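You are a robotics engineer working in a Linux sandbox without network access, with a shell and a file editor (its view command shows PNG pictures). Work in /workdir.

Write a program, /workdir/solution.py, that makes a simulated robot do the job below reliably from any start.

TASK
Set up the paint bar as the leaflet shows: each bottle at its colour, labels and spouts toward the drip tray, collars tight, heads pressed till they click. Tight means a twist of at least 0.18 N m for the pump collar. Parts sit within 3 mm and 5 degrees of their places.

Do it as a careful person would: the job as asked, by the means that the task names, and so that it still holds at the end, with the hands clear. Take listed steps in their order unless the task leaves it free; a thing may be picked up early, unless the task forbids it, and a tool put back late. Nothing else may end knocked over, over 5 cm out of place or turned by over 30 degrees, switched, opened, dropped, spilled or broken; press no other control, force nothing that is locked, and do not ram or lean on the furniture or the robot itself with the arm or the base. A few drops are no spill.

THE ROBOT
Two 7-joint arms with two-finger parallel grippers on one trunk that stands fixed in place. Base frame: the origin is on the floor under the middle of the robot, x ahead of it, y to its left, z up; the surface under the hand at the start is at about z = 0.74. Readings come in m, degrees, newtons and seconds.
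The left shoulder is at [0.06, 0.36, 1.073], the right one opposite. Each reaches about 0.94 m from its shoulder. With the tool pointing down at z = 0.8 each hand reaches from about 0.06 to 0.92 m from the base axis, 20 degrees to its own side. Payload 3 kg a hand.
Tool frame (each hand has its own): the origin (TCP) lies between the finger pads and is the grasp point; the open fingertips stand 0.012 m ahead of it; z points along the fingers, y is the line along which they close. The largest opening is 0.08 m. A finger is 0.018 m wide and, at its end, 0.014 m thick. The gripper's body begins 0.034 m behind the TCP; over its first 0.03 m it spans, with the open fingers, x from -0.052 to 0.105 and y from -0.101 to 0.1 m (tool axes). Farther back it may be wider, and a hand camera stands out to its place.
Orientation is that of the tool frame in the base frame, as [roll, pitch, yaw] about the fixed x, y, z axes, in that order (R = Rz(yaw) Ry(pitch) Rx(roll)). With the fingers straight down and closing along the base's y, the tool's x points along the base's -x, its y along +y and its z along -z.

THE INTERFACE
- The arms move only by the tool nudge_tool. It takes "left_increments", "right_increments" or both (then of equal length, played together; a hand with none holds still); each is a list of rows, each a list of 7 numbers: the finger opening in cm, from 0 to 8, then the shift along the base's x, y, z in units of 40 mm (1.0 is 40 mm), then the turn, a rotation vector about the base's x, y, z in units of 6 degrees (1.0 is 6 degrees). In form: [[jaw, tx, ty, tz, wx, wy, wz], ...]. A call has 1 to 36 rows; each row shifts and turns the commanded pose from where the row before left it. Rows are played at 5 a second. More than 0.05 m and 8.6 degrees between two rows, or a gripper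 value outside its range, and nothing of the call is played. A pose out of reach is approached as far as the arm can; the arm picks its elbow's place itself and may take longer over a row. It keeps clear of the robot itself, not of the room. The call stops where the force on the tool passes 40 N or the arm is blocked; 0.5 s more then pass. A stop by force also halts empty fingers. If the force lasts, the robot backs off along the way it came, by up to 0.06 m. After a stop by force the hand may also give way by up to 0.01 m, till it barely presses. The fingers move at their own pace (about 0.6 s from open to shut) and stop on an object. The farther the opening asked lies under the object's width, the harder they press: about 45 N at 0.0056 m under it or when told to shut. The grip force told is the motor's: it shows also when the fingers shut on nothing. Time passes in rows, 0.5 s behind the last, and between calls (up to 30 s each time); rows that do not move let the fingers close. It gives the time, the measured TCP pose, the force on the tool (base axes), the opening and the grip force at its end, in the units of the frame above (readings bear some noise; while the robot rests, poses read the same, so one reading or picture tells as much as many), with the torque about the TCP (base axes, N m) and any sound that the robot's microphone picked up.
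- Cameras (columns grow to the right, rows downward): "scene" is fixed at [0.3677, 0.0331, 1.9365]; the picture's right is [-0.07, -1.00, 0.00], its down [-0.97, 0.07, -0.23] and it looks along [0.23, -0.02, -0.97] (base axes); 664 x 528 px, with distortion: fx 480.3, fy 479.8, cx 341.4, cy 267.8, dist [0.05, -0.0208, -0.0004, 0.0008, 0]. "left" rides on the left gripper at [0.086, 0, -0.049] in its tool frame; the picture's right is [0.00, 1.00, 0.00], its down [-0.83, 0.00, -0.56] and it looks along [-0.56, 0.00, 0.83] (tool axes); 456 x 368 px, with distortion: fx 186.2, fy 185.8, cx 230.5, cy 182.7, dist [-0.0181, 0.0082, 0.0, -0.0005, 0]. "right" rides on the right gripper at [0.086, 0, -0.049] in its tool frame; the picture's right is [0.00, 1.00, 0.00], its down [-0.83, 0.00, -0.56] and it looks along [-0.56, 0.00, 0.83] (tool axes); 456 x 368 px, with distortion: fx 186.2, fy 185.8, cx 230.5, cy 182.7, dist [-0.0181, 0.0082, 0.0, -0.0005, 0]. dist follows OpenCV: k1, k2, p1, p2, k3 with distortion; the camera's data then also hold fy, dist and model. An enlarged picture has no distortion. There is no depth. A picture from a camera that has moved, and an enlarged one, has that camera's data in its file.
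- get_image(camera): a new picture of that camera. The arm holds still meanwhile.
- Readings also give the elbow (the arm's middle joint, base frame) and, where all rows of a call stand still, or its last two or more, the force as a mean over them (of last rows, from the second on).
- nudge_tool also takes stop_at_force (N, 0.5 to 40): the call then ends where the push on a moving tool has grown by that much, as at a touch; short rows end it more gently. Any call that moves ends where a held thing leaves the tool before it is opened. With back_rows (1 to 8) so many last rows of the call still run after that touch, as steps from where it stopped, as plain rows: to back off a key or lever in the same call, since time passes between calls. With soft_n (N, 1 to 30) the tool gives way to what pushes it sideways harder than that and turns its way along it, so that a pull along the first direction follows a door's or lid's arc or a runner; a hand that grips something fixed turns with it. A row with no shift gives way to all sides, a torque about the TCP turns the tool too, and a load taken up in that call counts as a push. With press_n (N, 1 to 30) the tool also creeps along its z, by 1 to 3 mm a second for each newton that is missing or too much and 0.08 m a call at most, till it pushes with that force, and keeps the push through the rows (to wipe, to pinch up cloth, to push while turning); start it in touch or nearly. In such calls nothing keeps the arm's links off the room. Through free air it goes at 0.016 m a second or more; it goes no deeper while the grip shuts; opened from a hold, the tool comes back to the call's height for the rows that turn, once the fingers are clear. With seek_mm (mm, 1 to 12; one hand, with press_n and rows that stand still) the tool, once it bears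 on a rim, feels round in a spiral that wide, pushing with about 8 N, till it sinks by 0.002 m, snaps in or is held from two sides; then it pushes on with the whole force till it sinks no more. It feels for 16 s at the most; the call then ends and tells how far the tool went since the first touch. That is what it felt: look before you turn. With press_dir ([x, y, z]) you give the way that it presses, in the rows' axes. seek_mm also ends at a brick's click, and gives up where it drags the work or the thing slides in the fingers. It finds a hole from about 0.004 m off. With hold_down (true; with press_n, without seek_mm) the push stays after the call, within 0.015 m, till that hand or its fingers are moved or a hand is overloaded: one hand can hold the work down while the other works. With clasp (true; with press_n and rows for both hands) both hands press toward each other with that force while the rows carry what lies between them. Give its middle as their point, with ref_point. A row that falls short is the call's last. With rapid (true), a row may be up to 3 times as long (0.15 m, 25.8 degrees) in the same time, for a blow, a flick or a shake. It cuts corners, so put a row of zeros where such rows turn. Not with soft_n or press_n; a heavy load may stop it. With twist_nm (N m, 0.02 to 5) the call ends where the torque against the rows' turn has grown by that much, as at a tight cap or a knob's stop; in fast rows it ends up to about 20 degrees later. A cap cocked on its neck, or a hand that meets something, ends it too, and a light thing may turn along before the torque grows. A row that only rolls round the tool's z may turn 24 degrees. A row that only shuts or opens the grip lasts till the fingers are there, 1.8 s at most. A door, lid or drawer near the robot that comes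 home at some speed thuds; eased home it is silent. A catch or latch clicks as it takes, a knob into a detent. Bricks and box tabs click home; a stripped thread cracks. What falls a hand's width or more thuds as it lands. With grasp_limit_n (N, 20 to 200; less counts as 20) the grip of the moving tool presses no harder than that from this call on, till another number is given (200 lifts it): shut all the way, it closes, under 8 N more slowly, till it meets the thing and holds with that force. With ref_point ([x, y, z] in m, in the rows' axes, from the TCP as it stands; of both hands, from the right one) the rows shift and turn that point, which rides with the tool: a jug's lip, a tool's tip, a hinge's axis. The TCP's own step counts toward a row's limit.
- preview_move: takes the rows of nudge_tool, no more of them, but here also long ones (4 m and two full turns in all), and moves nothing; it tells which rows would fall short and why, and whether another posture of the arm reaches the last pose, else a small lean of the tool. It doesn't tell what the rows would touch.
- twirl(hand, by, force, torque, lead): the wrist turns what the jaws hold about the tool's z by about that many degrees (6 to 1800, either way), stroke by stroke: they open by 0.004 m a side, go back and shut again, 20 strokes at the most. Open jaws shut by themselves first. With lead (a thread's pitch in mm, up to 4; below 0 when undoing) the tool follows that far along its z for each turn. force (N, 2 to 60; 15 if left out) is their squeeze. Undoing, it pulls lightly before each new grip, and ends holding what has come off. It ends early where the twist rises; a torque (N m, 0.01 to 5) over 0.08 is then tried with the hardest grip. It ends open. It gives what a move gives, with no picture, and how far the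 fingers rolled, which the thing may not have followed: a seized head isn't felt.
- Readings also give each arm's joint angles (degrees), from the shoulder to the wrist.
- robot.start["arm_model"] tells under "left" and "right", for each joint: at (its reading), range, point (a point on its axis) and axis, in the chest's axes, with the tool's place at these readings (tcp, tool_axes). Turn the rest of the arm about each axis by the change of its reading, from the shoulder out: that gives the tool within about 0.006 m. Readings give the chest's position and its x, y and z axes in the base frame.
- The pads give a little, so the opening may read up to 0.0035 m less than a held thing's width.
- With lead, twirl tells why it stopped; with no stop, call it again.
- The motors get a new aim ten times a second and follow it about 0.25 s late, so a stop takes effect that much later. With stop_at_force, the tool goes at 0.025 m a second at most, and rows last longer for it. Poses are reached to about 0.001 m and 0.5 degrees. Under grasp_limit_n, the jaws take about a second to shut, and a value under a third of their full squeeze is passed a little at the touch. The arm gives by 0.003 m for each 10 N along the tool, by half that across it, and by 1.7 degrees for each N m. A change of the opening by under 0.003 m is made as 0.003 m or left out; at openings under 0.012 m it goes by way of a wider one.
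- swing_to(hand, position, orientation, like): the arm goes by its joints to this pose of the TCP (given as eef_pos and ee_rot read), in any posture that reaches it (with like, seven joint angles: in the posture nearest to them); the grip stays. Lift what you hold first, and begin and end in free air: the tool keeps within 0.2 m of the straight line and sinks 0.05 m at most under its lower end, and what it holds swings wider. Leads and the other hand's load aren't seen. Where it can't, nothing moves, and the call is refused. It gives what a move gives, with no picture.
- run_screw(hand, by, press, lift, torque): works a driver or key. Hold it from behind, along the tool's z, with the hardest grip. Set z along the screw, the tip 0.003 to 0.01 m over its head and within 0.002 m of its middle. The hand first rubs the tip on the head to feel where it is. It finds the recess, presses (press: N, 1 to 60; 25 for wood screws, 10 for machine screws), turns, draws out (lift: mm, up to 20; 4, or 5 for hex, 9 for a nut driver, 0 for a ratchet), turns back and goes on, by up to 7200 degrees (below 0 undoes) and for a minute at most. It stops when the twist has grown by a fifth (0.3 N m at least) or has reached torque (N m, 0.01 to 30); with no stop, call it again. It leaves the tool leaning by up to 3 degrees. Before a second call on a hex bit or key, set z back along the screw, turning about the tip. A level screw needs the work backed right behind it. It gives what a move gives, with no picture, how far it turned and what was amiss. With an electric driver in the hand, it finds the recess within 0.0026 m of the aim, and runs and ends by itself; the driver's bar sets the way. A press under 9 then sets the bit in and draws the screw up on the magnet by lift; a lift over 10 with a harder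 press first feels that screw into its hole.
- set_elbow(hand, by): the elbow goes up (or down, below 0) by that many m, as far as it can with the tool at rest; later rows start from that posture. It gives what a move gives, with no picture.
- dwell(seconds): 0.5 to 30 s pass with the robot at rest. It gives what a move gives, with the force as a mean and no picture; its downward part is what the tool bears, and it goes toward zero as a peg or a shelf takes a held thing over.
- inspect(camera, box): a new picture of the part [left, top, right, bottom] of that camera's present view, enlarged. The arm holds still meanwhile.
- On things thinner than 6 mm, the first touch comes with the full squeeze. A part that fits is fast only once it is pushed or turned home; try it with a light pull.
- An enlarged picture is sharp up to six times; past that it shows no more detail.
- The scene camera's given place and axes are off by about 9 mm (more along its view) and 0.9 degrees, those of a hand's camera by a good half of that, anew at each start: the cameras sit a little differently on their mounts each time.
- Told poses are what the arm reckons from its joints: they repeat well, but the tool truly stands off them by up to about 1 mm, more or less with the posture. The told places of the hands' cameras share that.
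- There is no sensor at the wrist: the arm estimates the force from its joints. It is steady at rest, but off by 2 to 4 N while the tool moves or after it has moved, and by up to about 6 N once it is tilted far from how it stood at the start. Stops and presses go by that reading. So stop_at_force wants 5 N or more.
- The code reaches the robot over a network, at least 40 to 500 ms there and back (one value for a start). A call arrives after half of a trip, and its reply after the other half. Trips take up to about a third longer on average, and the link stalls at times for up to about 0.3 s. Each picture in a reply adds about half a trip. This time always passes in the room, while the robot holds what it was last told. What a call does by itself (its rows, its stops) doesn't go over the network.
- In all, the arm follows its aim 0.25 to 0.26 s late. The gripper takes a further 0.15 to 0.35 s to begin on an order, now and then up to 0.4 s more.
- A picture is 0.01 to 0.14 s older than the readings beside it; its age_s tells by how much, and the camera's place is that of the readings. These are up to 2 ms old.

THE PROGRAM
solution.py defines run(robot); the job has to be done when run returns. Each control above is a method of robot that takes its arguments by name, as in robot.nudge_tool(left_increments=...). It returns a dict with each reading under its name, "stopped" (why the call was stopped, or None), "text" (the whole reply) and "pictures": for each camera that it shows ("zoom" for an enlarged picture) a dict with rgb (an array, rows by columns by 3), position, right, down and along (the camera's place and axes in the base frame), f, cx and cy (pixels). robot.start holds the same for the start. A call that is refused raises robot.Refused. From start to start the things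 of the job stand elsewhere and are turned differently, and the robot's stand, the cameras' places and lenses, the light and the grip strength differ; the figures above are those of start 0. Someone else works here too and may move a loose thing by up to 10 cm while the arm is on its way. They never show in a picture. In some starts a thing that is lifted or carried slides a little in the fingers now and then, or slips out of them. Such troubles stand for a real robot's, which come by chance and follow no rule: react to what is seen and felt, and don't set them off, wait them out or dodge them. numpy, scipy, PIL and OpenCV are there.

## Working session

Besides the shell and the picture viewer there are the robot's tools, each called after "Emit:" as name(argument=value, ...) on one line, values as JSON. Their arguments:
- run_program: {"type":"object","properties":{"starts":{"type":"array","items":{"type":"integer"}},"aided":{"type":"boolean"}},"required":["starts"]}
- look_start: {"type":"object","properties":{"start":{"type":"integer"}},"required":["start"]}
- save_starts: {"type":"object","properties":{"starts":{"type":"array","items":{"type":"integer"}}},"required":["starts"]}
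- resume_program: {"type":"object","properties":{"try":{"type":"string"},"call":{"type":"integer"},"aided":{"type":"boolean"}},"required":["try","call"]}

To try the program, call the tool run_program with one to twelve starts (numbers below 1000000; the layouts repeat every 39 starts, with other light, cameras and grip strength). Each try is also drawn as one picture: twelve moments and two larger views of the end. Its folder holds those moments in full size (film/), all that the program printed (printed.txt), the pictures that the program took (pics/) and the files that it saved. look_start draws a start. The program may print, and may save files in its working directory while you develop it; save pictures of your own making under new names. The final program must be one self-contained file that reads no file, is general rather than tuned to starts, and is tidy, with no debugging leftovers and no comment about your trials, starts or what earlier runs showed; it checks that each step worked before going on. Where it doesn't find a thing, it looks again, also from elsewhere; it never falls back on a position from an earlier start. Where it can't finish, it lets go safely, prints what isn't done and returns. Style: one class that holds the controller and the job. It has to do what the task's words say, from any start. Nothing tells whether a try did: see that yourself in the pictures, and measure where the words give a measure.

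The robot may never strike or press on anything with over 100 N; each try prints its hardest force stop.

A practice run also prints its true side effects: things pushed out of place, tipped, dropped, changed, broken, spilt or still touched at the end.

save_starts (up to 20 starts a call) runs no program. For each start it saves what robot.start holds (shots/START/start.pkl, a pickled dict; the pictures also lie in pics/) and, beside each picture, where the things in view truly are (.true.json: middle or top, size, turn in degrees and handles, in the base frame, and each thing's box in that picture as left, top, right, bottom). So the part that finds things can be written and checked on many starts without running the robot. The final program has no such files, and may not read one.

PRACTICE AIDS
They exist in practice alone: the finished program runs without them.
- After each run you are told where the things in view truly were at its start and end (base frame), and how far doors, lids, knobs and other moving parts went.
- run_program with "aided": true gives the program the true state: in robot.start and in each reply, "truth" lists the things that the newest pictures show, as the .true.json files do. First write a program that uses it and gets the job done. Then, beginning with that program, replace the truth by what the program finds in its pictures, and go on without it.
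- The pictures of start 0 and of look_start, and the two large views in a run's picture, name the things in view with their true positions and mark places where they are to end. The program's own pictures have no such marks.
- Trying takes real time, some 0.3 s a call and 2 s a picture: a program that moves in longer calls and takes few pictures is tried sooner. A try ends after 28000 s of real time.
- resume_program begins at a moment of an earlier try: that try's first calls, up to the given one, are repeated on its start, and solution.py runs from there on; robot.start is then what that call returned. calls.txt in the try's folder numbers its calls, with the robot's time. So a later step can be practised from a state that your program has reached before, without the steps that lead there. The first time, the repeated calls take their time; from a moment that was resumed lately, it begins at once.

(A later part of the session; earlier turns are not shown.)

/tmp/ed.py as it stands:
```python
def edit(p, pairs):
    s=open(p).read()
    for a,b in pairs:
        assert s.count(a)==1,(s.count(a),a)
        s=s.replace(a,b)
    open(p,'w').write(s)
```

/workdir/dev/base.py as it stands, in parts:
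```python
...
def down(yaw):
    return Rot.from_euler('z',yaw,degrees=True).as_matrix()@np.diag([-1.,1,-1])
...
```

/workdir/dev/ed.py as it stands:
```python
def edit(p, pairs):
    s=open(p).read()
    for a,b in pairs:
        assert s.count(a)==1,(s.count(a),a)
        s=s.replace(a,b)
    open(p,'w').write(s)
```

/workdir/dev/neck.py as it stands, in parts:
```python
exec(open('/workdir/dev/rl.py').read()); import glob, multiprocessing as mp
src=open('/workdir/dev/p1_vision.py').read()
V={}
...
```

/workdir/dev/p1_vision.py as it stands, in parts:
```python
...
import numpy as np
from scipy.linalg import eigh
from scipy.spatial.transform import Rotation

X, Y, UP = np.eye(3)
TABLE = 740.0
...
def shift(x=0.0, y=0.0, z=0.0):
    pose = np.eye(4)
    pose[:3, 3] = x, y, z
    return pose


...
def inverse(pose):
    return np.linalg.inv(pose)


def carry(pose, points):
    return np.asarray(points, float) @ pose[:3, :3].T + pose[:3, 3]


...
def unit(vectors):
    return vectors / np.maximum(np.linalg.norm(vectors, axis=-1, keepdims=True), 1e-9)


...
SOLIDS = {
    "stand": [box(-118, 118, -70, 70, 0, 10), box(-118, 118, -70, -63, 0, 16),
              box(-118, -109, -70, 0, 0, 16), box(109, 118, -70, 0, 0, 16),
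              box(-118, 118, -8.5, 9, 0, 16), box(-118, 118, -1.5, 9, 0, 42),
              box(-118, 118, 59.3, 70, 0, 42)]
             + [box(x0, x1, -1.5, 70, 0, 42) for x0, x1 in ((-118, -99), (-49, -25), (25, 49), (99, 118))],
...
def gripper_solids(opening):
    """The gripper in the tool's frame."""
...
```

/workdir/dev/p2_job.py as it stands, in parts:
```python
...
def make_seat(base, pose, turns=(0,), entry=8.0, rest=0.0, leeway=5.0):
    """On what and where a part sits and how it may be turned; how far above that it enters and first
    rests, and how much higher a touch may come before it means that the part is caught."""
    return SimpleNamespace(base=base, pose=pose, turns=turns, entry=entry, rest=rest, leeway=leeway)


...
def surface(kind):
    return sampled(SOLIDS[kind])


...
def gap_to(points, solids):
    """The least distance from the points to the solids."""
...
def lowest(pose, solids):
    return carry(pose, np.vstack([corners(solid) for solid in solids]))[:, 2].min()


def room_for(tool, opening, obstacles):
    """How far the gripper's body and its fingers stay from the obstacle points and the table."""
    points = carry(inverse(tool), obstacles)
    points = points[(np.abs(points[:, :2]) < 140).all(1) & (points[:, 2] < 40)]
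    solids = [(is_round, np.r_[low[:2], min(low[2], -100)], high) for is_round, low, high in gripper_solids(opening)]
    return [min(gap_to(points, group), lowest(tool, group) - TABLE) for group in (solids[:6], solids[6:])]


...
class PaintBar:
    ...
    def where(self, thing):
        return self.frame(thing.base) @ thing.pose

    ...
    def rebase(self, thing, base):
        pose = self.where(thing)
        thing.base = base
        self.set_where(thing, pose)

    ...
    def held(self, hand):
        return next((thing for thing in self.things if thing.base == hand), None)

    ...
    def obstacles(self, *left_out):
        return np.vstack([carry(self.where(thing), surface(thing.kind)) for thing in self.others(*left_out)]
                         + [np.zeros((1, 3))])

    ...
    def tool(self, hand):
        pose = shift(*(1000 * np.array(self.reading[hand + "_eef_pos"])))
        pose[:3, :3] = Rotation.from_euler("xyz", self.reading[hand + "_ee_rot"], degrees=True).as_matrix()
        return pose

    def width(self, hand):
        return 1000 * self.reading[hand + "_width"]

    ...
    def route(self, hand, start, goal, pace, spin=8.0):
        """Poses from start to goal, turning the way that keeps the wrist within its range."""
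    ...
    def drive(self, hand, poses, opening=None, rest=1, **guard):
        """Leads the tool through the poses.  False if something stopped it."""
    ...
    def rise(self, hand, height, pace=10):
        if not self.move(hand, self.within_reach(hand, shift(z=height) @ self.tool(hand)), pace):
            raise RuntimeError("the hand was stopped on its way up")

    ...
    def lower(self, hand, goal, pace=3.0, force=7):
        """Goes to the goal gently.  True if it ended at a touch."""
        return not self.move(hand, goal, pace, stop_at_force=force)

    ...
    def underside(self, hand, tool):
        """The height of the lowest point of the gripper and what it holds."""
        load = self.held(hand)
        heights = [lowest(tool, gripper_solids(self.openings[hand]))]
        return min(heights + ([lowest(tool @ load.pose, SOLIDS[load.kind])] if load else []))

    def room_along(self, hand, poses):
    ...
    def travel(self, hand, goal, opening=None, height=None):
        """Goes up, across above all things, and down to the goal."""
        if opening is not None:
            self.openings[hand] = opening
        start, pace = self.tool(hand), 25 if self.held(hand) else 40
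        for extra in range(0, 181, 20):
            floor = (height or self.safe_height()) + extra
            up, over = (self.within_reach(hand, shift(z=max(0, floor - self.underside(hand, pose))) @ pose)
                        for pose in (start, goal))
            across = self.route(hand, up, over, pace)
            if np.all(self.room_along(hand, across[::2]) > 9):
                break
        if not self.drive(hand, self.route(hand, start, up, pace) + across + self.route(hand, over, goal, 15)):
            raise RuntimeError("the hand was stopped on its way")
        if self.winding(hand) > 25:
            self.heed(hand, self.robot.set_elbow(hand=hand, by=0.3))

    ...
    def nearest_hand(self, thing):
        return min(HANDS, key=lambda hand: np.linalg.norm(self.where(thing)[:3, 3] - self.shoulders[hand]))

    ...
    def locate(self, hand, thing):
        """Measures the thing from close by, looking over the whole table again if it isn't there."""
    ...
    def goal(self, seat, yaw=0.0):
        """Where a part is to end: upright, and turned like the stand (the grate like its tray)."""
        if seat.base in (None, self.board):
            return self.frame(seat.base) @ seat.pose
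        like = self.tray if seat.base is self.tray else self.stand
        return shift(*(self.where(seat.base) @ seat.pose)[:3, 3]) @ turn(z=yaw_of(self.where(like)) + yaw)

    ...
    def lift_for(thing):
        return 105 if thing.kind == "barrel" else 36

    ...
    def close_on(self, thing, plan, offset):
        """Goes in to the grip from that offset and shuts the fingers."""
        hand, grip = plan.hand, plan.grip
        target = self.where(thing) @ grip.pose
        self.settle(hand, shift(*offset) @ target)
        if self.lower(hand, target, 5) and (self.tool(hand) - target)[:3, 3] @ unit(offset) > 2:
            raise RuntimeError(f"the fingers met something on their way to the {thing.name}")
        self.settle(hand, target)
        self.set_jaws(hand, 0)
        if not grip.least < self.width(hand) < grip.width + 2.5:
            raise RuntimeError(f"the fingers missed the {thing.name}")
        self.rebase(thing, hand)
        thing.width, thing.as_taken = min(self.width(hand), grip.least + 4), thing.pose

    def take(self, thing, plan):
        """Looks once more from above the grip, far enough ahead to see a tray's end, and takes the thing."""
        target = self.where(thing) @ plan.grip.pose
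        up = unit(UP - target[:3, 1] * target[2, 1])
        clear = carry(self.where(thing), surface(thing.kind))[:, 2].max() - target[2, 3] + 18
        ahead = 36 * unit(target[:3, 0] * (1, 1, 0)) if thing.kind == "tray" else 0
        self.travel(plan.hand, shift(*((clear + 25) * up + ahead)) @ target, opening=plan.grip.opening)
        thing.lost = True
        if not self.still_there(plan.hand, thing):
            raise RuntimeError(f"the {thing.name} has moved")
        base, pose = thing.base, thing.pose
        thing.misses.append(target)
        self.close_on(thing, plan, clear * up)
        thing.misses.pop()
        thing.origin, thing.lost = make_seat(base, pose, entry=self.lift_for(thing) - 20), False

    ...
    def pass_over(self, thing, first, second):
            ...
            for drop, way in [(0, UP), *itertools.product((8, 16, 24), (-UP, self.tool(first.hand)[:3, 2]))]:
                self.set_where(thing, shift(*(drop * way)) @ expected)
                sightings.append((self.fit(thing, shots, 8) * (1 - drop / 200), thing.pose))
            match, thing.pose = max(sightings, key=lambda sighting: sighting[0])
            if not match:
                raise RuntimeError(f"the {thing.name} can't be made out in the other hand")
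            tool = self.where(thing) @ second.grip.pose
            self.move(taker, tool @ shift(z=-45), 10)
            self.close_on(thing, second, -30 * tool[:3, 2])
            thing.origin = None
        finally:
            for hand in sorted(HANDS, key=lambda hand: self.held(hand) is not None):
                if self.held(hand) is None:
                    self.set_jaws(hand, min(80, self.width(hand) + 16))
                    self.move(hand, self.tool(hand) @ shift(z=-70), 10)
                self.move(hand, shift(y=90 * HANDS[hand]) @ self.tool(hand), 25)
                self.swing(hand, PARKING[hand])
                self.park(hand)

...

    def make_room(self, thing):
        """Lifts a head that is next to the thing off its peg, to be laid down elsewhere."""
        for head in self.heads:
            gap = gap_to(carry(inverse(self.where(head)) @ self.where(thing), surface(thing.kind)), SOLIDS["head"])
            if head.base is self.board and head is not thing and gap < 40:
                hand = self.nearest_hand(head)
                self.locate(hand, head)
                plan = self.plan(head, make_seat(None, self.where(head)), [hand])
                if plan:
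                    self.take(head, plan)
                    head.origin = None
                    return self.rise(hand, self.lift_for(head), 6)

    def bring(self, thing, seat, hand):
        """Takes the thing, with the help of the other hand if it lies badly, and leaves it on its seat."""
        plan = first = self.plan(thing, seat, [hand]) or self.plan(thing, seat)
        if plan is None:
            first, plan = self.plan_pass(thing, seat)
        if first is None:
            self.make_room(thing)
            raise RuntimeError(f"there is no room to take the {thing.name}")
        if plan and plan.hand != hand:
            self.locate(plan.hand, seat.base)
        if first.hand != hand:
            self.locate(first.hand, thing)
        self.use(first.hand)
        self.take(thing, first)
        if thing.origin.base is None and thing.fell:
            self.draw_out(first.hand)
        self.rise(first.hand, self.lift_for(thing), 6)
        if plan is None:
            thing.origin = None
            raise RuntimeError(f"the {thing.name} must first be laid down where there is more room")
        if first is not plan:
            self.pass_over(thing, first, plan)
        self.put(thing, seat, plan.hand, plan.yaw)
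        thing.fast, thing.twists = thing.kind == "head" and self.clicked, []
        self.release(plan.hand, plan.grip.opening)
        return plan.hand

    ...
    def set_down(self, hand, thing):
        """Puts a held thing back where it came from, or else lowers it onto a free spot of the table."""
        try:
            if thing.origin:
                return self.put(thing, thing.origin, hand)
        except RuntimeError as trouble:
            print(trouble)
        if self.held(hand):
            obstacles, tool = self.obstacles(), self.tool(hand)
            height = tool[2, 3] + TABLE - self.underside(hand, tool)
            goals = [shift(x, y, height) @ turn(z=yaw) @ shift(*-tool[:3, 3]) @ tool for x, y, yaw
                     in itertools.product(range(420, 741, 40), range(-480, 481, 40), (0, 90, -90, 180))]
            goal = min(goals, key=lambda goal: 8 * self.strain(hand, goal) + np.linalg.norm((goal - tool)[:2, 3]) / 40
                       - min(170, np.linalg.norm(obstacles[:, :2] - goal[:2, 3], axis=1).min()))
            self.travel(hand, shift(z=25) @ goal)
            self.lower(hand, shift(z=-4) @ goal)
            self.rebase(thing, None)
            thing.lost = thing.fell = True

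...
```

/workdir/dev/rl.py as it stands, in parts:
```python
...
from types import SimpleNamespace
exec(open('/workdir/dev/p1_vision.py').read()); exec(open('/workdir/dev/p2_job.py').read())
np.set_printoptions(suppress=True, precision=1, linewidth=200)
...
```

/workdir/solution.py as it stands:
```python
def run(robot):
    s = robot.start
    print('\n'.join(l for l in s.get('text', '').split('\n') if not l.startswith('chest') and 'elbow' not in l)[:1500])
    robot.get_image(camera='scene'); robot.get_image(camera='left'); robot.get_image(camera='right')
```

```bash
cd /workdir; python3 - <<'E'
exec(open('/workdir/dev/ed.py').read())
edit('/workdir/dev/p1_vision.py',[('from scipy.linalg import eigh\n','from scipy.linalg import eigh\nfrom scipy.spatial.distance import cdist\n')])
edit('/workdir/dev/p2_job.py',[
('''        """The height of the lowest point of the gripper and what it holds."""
        load = self.held(hand)
        heights = [lowest(tool, gripper_solids(self.openings[hand]))]
        return min(heights + ([lowest(tool @ load.pose, SOLIDS[load.kind])] if load else []))
''','''        """The height of the lowest point of the gripper and what it holds, even if that swings down."""
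        load = self.held(hand)
        heights = [lowest(tool, gripper_solids(self.openings[hand]))]
        return min(heights + ([lowest(tool @ load.pose, SOLIDS[load.kind]), tool[2, 3] - load.swing] if load else []))
'''),
('''        """Goes up, across above all things, and down to the goal."""''','''        """Goes up, across above all things, and gently down to the goal."""'''),
('''        if not self.drive(hand, self.route(hand, start, up, pace) + across + self.route(hand, over, goal, 15)):
            raise RuntimeError("the hand was stopped on its way")
''','''        if (not self.drive(hand, self.route(hand, start, up, pace) + across)
                or (over[2, 3] > goal[2, 3] and self.lower(hand, goal, 5, 25))):
            raise RuntimeError("the hand was stopped on its way")
'''),
('''        thing.width, thing.as_taken = min(self.width(hand), grip.least + 4), thing.pose
''','''        thing.width, thing.as_taken, thing.swing = min(self.width(hand), grip.least + 4), thing.pose, 0.0
'''),
('''        """Looks once more from above the grip, far enough ahead to see a tray's end, and takes the thing."""''',
 '''        """Looks once more from above the grip, at a tray from nearer its end if there is room, and takes the thing."""'''),
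('''        ahead = 36 * unit(target[:3, 0] * (1, 1, 0)) if thing.kind == "tray" else 0
        self.travel(plan.hand, shift(*((clear + 25) * up + ahead)) @ target, opening=plan.grip.opening)
''','''        above, step = shift(*(clear * up)) @ target, shift(*(6 * unit(target[:3, 0] * (1, 1, 0))))
        for _ in range(6):
            if thing.kind == "tray" and min(room_for(step @ above, plan.grip.opening, self.obstacles(thing))) > 8:
                above = step @ above
        self.travel(plan.hand, shift(*(25 * up)) @ above, opening=plan.grip.opening)
'''),
('''            self.close_on(thing, second, -30 * tool[:3, 2])
            thing.origin = None
''','''            self.close_on(thing, second, -30 * tool[:3, 2])
'''),
('''    def make_room(self, thing):
        """Lifts a head that is next to the thing off its peg, to be laid down elsewhere."""
        for head in self.heads:
            gap = gap_to(carry(inverse(self.where(head)) @ self.where(thing), surface(thing.kind)), SOLIDS["head"])
            if head.base is self.board and head is not thing and gap < 40:
                hand = self.nearest_hand(head)
                self.locate(hand, head)
                plan = self.plan(head, make_seat(None, self.where(head)), [hand])
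                if plan:
                    self.take(head, plan)
                    head.origin = None
                    return self.rise(hand, self.lift_for(head), 6)
''','''    def make_room(self, thing, parts):
        """Lifts a part that is nearer to the thing than it is high, to be set down elsewhere.  False if none is."""
        def spare(part):
            points, own = (carry(self.where(each), surface(each.kind)) for each in (part, thing))
            return cdist(points[:, :2], own[:, :2]).min() - (points[:, 2].max() - TABLE)

        for part in sorted(parts, key=spare):
            if part.base in (None, self.board) and part is not thing and not part.fell and spare(part) < 0:
                hand = self.nearest_hand(part)
                self.locate(hand, part)
                plan = self.plan(part, make_seat(None, self.where(part)), [hand])
                if plan:
                    self.take(part, plan)
                    part.origin = None
                    self.rise(hand, self.lift_for(part), 6)
                    return True
        return False
'''),
('''        if first is None:
            self.make_room(thing)
            raise RuntimeError(f"there is no room to take the {thing.name}")
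''','''        movable = self.bottles if first else self.bottles + self.collars + self.heads
        if plan is None and (self.make_room(thing, movable) or first is None):
            raise RuntimeError(f"there is no room to take the {thing.name}")
'''),
('''        self.rise(first.hand, self.lift_for(thing), 6)
        if plan is None:
            thing.origin = None
            raise''','''        if first is not plan:
            thing.origin, thing.swing = None, np.linalg.norm(carry(thing.pose, surface(thing.kind)), axis=1).max()
        self.rise(first.hand, self.lift_for(thing), 6)
        if plan is None:
            raise'''),
('''            self.lower(hand, shift(z=-4) @ goal)
            self.rebase(thing, None)
''','''            self.lower(hand, shift(z=TABLE - lowest(goal, gripper_solids(self.width(hand)))) @ goal)
            self.rebase(thing, None)
'''),
])
E
awk 'length>120' dev/p2_job.py; grep -n "swing" dev/p2_job.py; sed -n 183,201p runs/036_start20/calls.txt | tr '\n' ';'
```

```text
326:    def swing(self, hand, goal):
330:            reply = self.robot.swing_to(hand=hand, position=(goal[:3, 3] / 1000).tolist(), orientation=angles.tolist(),
335:            raise RuntimeError("the arm was stopped in its swing")
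372:        """The height of the lowest point of the gripper and what it holds, even if that swings down."""
375:        return min(heights + ([lowest(tool @ load.pose, SOLIDS[load.kind]), tool[2, 3] - load.swing] if load else []))
408:            self.swing(hand, PARKING[hand])
894:        thing.width, thing.as_taken, thing.swing = min(self.width(hand), grip.least + 4), thing.pose, 0.0
939:            if all(self.swing(hand, shift(y=130 * HANDS[hand]) @ goal) for hand, goal in goals.items()):
973:                self.swing(hand, PARKING[hand])
1104:            thing.origin, thing.swing = None, np.linalg.norm(carry(thing.pose, surface(thing.kind)), axis=1).max()
183 355.1 s inspect;184 357.1 s nudge_tool;185 359.1 s nudge_tool;186 360.2 s nudge_tool;187 361.2 s nudge_tool;188 362.2 s nudge_tool;189 364.1 s nudge_tool;190 366.1 s nudge_tool;191 369.4 s nudge_tool;192 371.1 s nudge_tool;193 372.9 s nudge_tool;194 375.1 s nudge_tool;195 375.3 s get_image;196 378.0 s nudge_tool;197 378.9 s set_elbow;198 379.1 s get_image;199 382.0 s nudge_tool;200 382.1 s get_image;201 387.2 s nudge_tool;
```

```bash
cd /workdir; cat dev/build.sh; wc -l dev/p1_vision.py dev/p2_job.py dev/p3_dev.py; cat dev/p3_dev.py; diff dev/v7_p2.py dev/p2_job.py 2>/dev/null || ls dev | head -100
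```

```text
#!/bin/bash
cd /workdir; if [ "$1" = final ]; then cat dev/p1_vision.py dev/p2_job.py > solution.py; else cat dev/p1_vision.py dev/p2_job.py dev/p3_dev.py > solution.py; fi; python3 -m py_compile solution.py && wc -l solution.py
   510 dev/p1_vision.py
  1340 dev/p2_job.py
   116 dev/p3_dev.py
  1966 total


# ======== development only ========
import time as _time, pickle as _pickle, traceback as _tb, os as _os
np.set_printoptions(suppress=True, precision=1, linewidth=220)
_OUT = open('out.txt', 'w'); _S = SimpleNamespace(all=[], states={}, truth=[], n=0, t=0, depth=0, calls=0, job=None, fits=[], shots={})
def _log(*a): print(f'{_S.calls:3d} {_S.t:5.0f} ' + ' ' * _S.depth, *a, file=_OUT, flush=True)
_OFF = dict(stand=(0,0,21),tray=(0,0,8),grate=(0,0,12.5),bottle=(0,0,56),barrel=(0,0,-22.5),collar=(0,0,8.5),head=(0,-25,14),board=(0,0,48),leaflet=(0,0,133))
def _vs(kind, pose):
    c = carry(pose, _OFF[kind]); ts = [t for t in _S.truth if (kind in t['name'] if kind != 'stand' else t['name'].endswith('stand'))]
    if not ts: return ''
    t = min(ts, key=lambda t: np.linalg.norm(np.array(t['centre']) * 1000 - c))
    sym = dict(tray=180, grate=180, bottle=90).get(kind, 360)
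    y = '' if kind in ('barrel', 'collar') else f" dyaw {(yaw_of(pose) - t['yaw'] + sym / 2) % sym - sym / 2:.1f}"
    return f"err {c - np.array(t['centre']) * 1000}{y} tilt {tilt_of(pose):.1f}/{t['tilt']}"
class _Robot:
    def __init__(s, r): s.r = r; s.start = r.start; s.Refused = r.Refused
    def __getattr__(s, name):
        def call(**k):
            _S.calls += 1; r = getattr(s.r, name)(**k); _S.t = r.get('t', _S.t)
            for t in r.get('truth') or []:
                _S.truth = [o for o in _S.truth if not (o['name'] == t['name'] and (not o['name'].startswith('pump') or np.linalg.norm(np.subtract(o['centre'], t['centre'])) < .02))] + [t]
            _S.all.append(dict(call=_S.calls, name=name, args=k, truth=r.get('truth'), **{kk: v for kk, v in r.items() if kk not in ('pictures', 'truth', 'args', 'name')}))
            heard = [x for x in r['text'].split('\n') if x.startswith('heard')]
            if name == 'nudge_tool':
                h = 'left' if 'left_increments' in k else 'right'
                if r['stopped'] or heard or 'twist_nm' in k or 'stop_at_force' in k or _S.loud:
                    _log('  .', h, len(k[h + '_increments']), np.array(r[h + '_eef_pos']) * 1000, 'F', r[h + '_wrist_force'], 'T', r[h + '_ft_torque'], 'w', r[h + '_width'], (r['stopped'] or '')[:90], heard or '')
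            elif name in ('swing_to',) or heard: _log('  .', name, heard)
            if name in ('set_elbow', 'swing_to') and abs(r[k['hand'] + '_joint angles'][2]) > 45: _log('  . joints', r[k['hand'] + '_joint angles'])
            if 'out of reach' in r['text'] and name == 'nudge_tool': _log('  . SHORT', [x for x in r['text'].split('\n') if 'out of reach' in x][0][:200])
            return r
        return call
_S.loud = _S.quiet = False
_fit_edges = fit_edges
def fit_edges(kind, pose, views, *a, **k):
    res = _fit_edges(kind, pose, views, *a, **k); p, m, q = res.pose, res.mount, res.share
    if _S.quiet: return res
    _S.n += 1
    _log(f'  fit#{_S.n} {kind} n{len(views)} q {q:.2f}/{res.weakest:.2f} at {p[:3, 3]} {yaw_of(p):.1f} step {difference(p, pose)}', _vs(kind, p), *([f'mount {difference(m, np.eye(4)).round(2).tolist()}'] if np.abs(m - np.eye(4)).max() > .01 else []))
    ims = []
    _S.fits.append(dict(n=_S.n, kind=kind, prior=pose, result=p, q=q, args=(a, k), truth=[t for t in _S.truth if kind in t['name']], views=[(shot.call, cam, [(pp, next((n for n in SOLIDS if SOLIDS[n] is ss), ss)) for pp, ss in bl]) for shot, cam, bl in views]))
    for shot, cam, bl in views[-3:]:
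        im = np.clip(shot.image, 0, 255).astype(np.uint8)[..., ::-1].copy(); im[shot.free < .5] //= 2
        e = edge_samples(kind, p, shot, cam @ m, bl)
        if len(e.pixels):
            g, ok = nearest_edges(shot, e, 2)
            for u, kk in zip(e.pixels, ok & (abs(g) < np.maximum(1.2, .4 * e.scale))): cv2.circle(im, tuple((u * 8).round().astype(int).tolist()), 8, (0, 255, 0) if kk else (0, 0, 255), -1, cv2.LINE_AA, 3)
        ims.append(cv2.resize(im, (456, 368)))
    cv2.imwrite(f'fit{_S.n:03d}.jpg', np.hstack(ims), [1, 88])
    return res
def _short(v):
    if isinstance(v, SimpleNamespace):
        if hasattr(v, 'grip'): return f'plan({v.hand} cost {v.cost:.1f} at {v.grip.pose[:3, 3]} head {heading_of(v.grip.pose):.0f} lean {180 - tilt_of(v.grip.pose):.0f} yaw {v.yaw})'
        return getattr(v, 'name', '') + str(getattr(v, 'number', ''))
    if isinstance(v, np.ndarray) and v.shape == (4, 4): return f'{v[:3, 3]}/{yaw_of(v):.0f}'
    if isinstance(v, list): return f'[{len(v)}]'
    if isinstance(v, tuple): return ' | '.join(map(_short, v))
    return f'{v:.1f}' if isinstance(v, float) else str(v)
def _trace(name, loud=False):
    f = getattr(PaintBar, name)
    def g(self, *a, **k):
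        _log(name, *map(_short, a)); _S.depth += 1; was = _S.loud; _S.loud = loud or was
        try: r = f(self, *a, **k)
        except RuntimeError as e:
            if not hasattr(e, 'told'): _log('!!', e); e.told = 1
            raise
        finally: _S.depth -= 1; _S.loud = was
        if r is not None and not isinstance(r, list): _log(' ->', _short(r))
        return r
    setattr(PaintBar, name, g)
for _n in 'survey calibrate install hunt take put check_seat find_label shift_stand drag_stand plan_pass pass_over meet press_home turn_head set_down slip_on'.split():
    if hasattr(PaintBar, _n): _trace(_n)
_trace('press', True); _trace('tighten')
_tight = PaintBar.tighten
def _tight2(self, hand, c):
    try: _tight(self, hand, c)
    finally: _log('  twists', ' '.join(f'{100 * t:.0f}' for t in c.twists))
PaintBar.tighten = _tight2
_hold = PaintBar.check_hold
def _hold2(self, hand, thing, shot):
    before = self.where(thing); _S.quiet = 1
    try: _hold(self, hand, thing, shot)
    finally: _S.quiet = 0; fit_edges(thing.kind, self.where(thing), self.views(thing, [shot]), [.01] * 6, (2,)); _log('  hold moved', difference(self.where(thing), before))
PaintBar.check_hold = _hold2
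_shoot = PaintBar.shoot
def _shoot2(self, *a, **k):
    s = _shoot(self, *a, **k); s.call = _S.calls
    _S.shots[s.call] = dict(hand=s.hand, tool=s.tool, f=s.f, centre=s.centre, camera=self.camera(s), width=self.width(s.hand), truth=list(_S.truth), jpg=cv2.imencode('.jpg', np.clip(s.image + .5, 0, 255).astype(np.uint8), [1, 97, cv2.IMWRITE_JPEG_SAMPLING_FACTOR, cv2.IMWRITE_JPEG_SAMPLING_FACTOR_444])[1], free=cv2.imencode('.png', (s.free * 255).astype(np.uint8))[1])
    return s
PaintBar.shoot = _shoot2
_persist = PaintBar.persist
def _persist2(self, step, *a):
    shots = [t.shots for t in self.things]
    for t in self.things: t.shots = []
    _S.states[_S.calls] = _pickle.dumps({k: v for k, v in vars(self).items() if k not in ('robot', 'reading', 'lenses')})
    for t, sh in zip(self.things, shots): t.shots = sh
    return _persist(self, step, *a)
PaintBar.persist = _persist2
_STATE = None
def _job(robot):
    if 'arm_model' not in robot.start or not all(h in (robot.start.get('pictures') or {}) for h in HANDS):
        st = dict(robot.start); st['pictures'] = {}
        for h in HANDS: r = robot.get_image(camera=h); st['pictures'][h] = r['pictures'][h]
        st.setdefault('chest position', [0, 0, 1.073]); st.setdefault('arm_model', {h: {'point': [[.06, .36 * HANDS[h], 0]]} for h in HANDS})
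        rb = _Robot(robot); rb.start = st
    else: rb = _Robot(robot)
    job = PaintBar(rb)
    if _STATE: vars(job).update(_pickle.loads(_STATE))
    return job
def _main(job): job.run()
def run(robot):
    t0 = _time.time(); job = _job(robot)
    try: _main(job)
    except Exception: _log(_tb.format_exc()); raise
    finally: _pickle.dump((_S.fits, _S.shots), open('fits.pkl', 'wb')); _pickle.dump((_S.all, _S.states), open('all.pkl', 'wb')); _log('end; real', round(_time.time() - t0), 'cpu', round(_time.process_time()))
al.py
at.py
base.py
build.sh
cases.py
diag.py
draw.py
drops.py
e1.py
e2.py
e3.py
e4.py
e5.py
e6.py
ed.py
exp_survey.py
fallen.py
fallentest.py
headyaw.py
holds.py
holdtest.py
lean.py
lg.sh
lq.sh
m1.png
m2.png
m_bottle.py
m_parts.py
m_stand.py
m_stand2.py
mc.py
meas.py
mont.py
moves.py
neck.py
offplan.py
old_p1.py
old_p2.py
p1_vision.py
p2_job.py
p3_dev.py
paint.py
press.py
qs.py
rank.py
refit.py
restart.py
rl.py
s.png
shape.py
sheet.py
st.py
stand.pkl
stats.py
sum.py
t_find.py
t_fit.py
tight.py
tight2.py
truth.py
v1_p1.py
v1_p2.py
v2_p1.py
v2_p2.py
v3_p1.py
v3_p2.py
v3_p3.py
v4_p1.py
v4_p2.py
v5_p1_vision.py
v5_p2_job.py
v6_p1_vision.py
v6_p2_job.py
v7_p1_vision.py
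v7_p2_job.py
```

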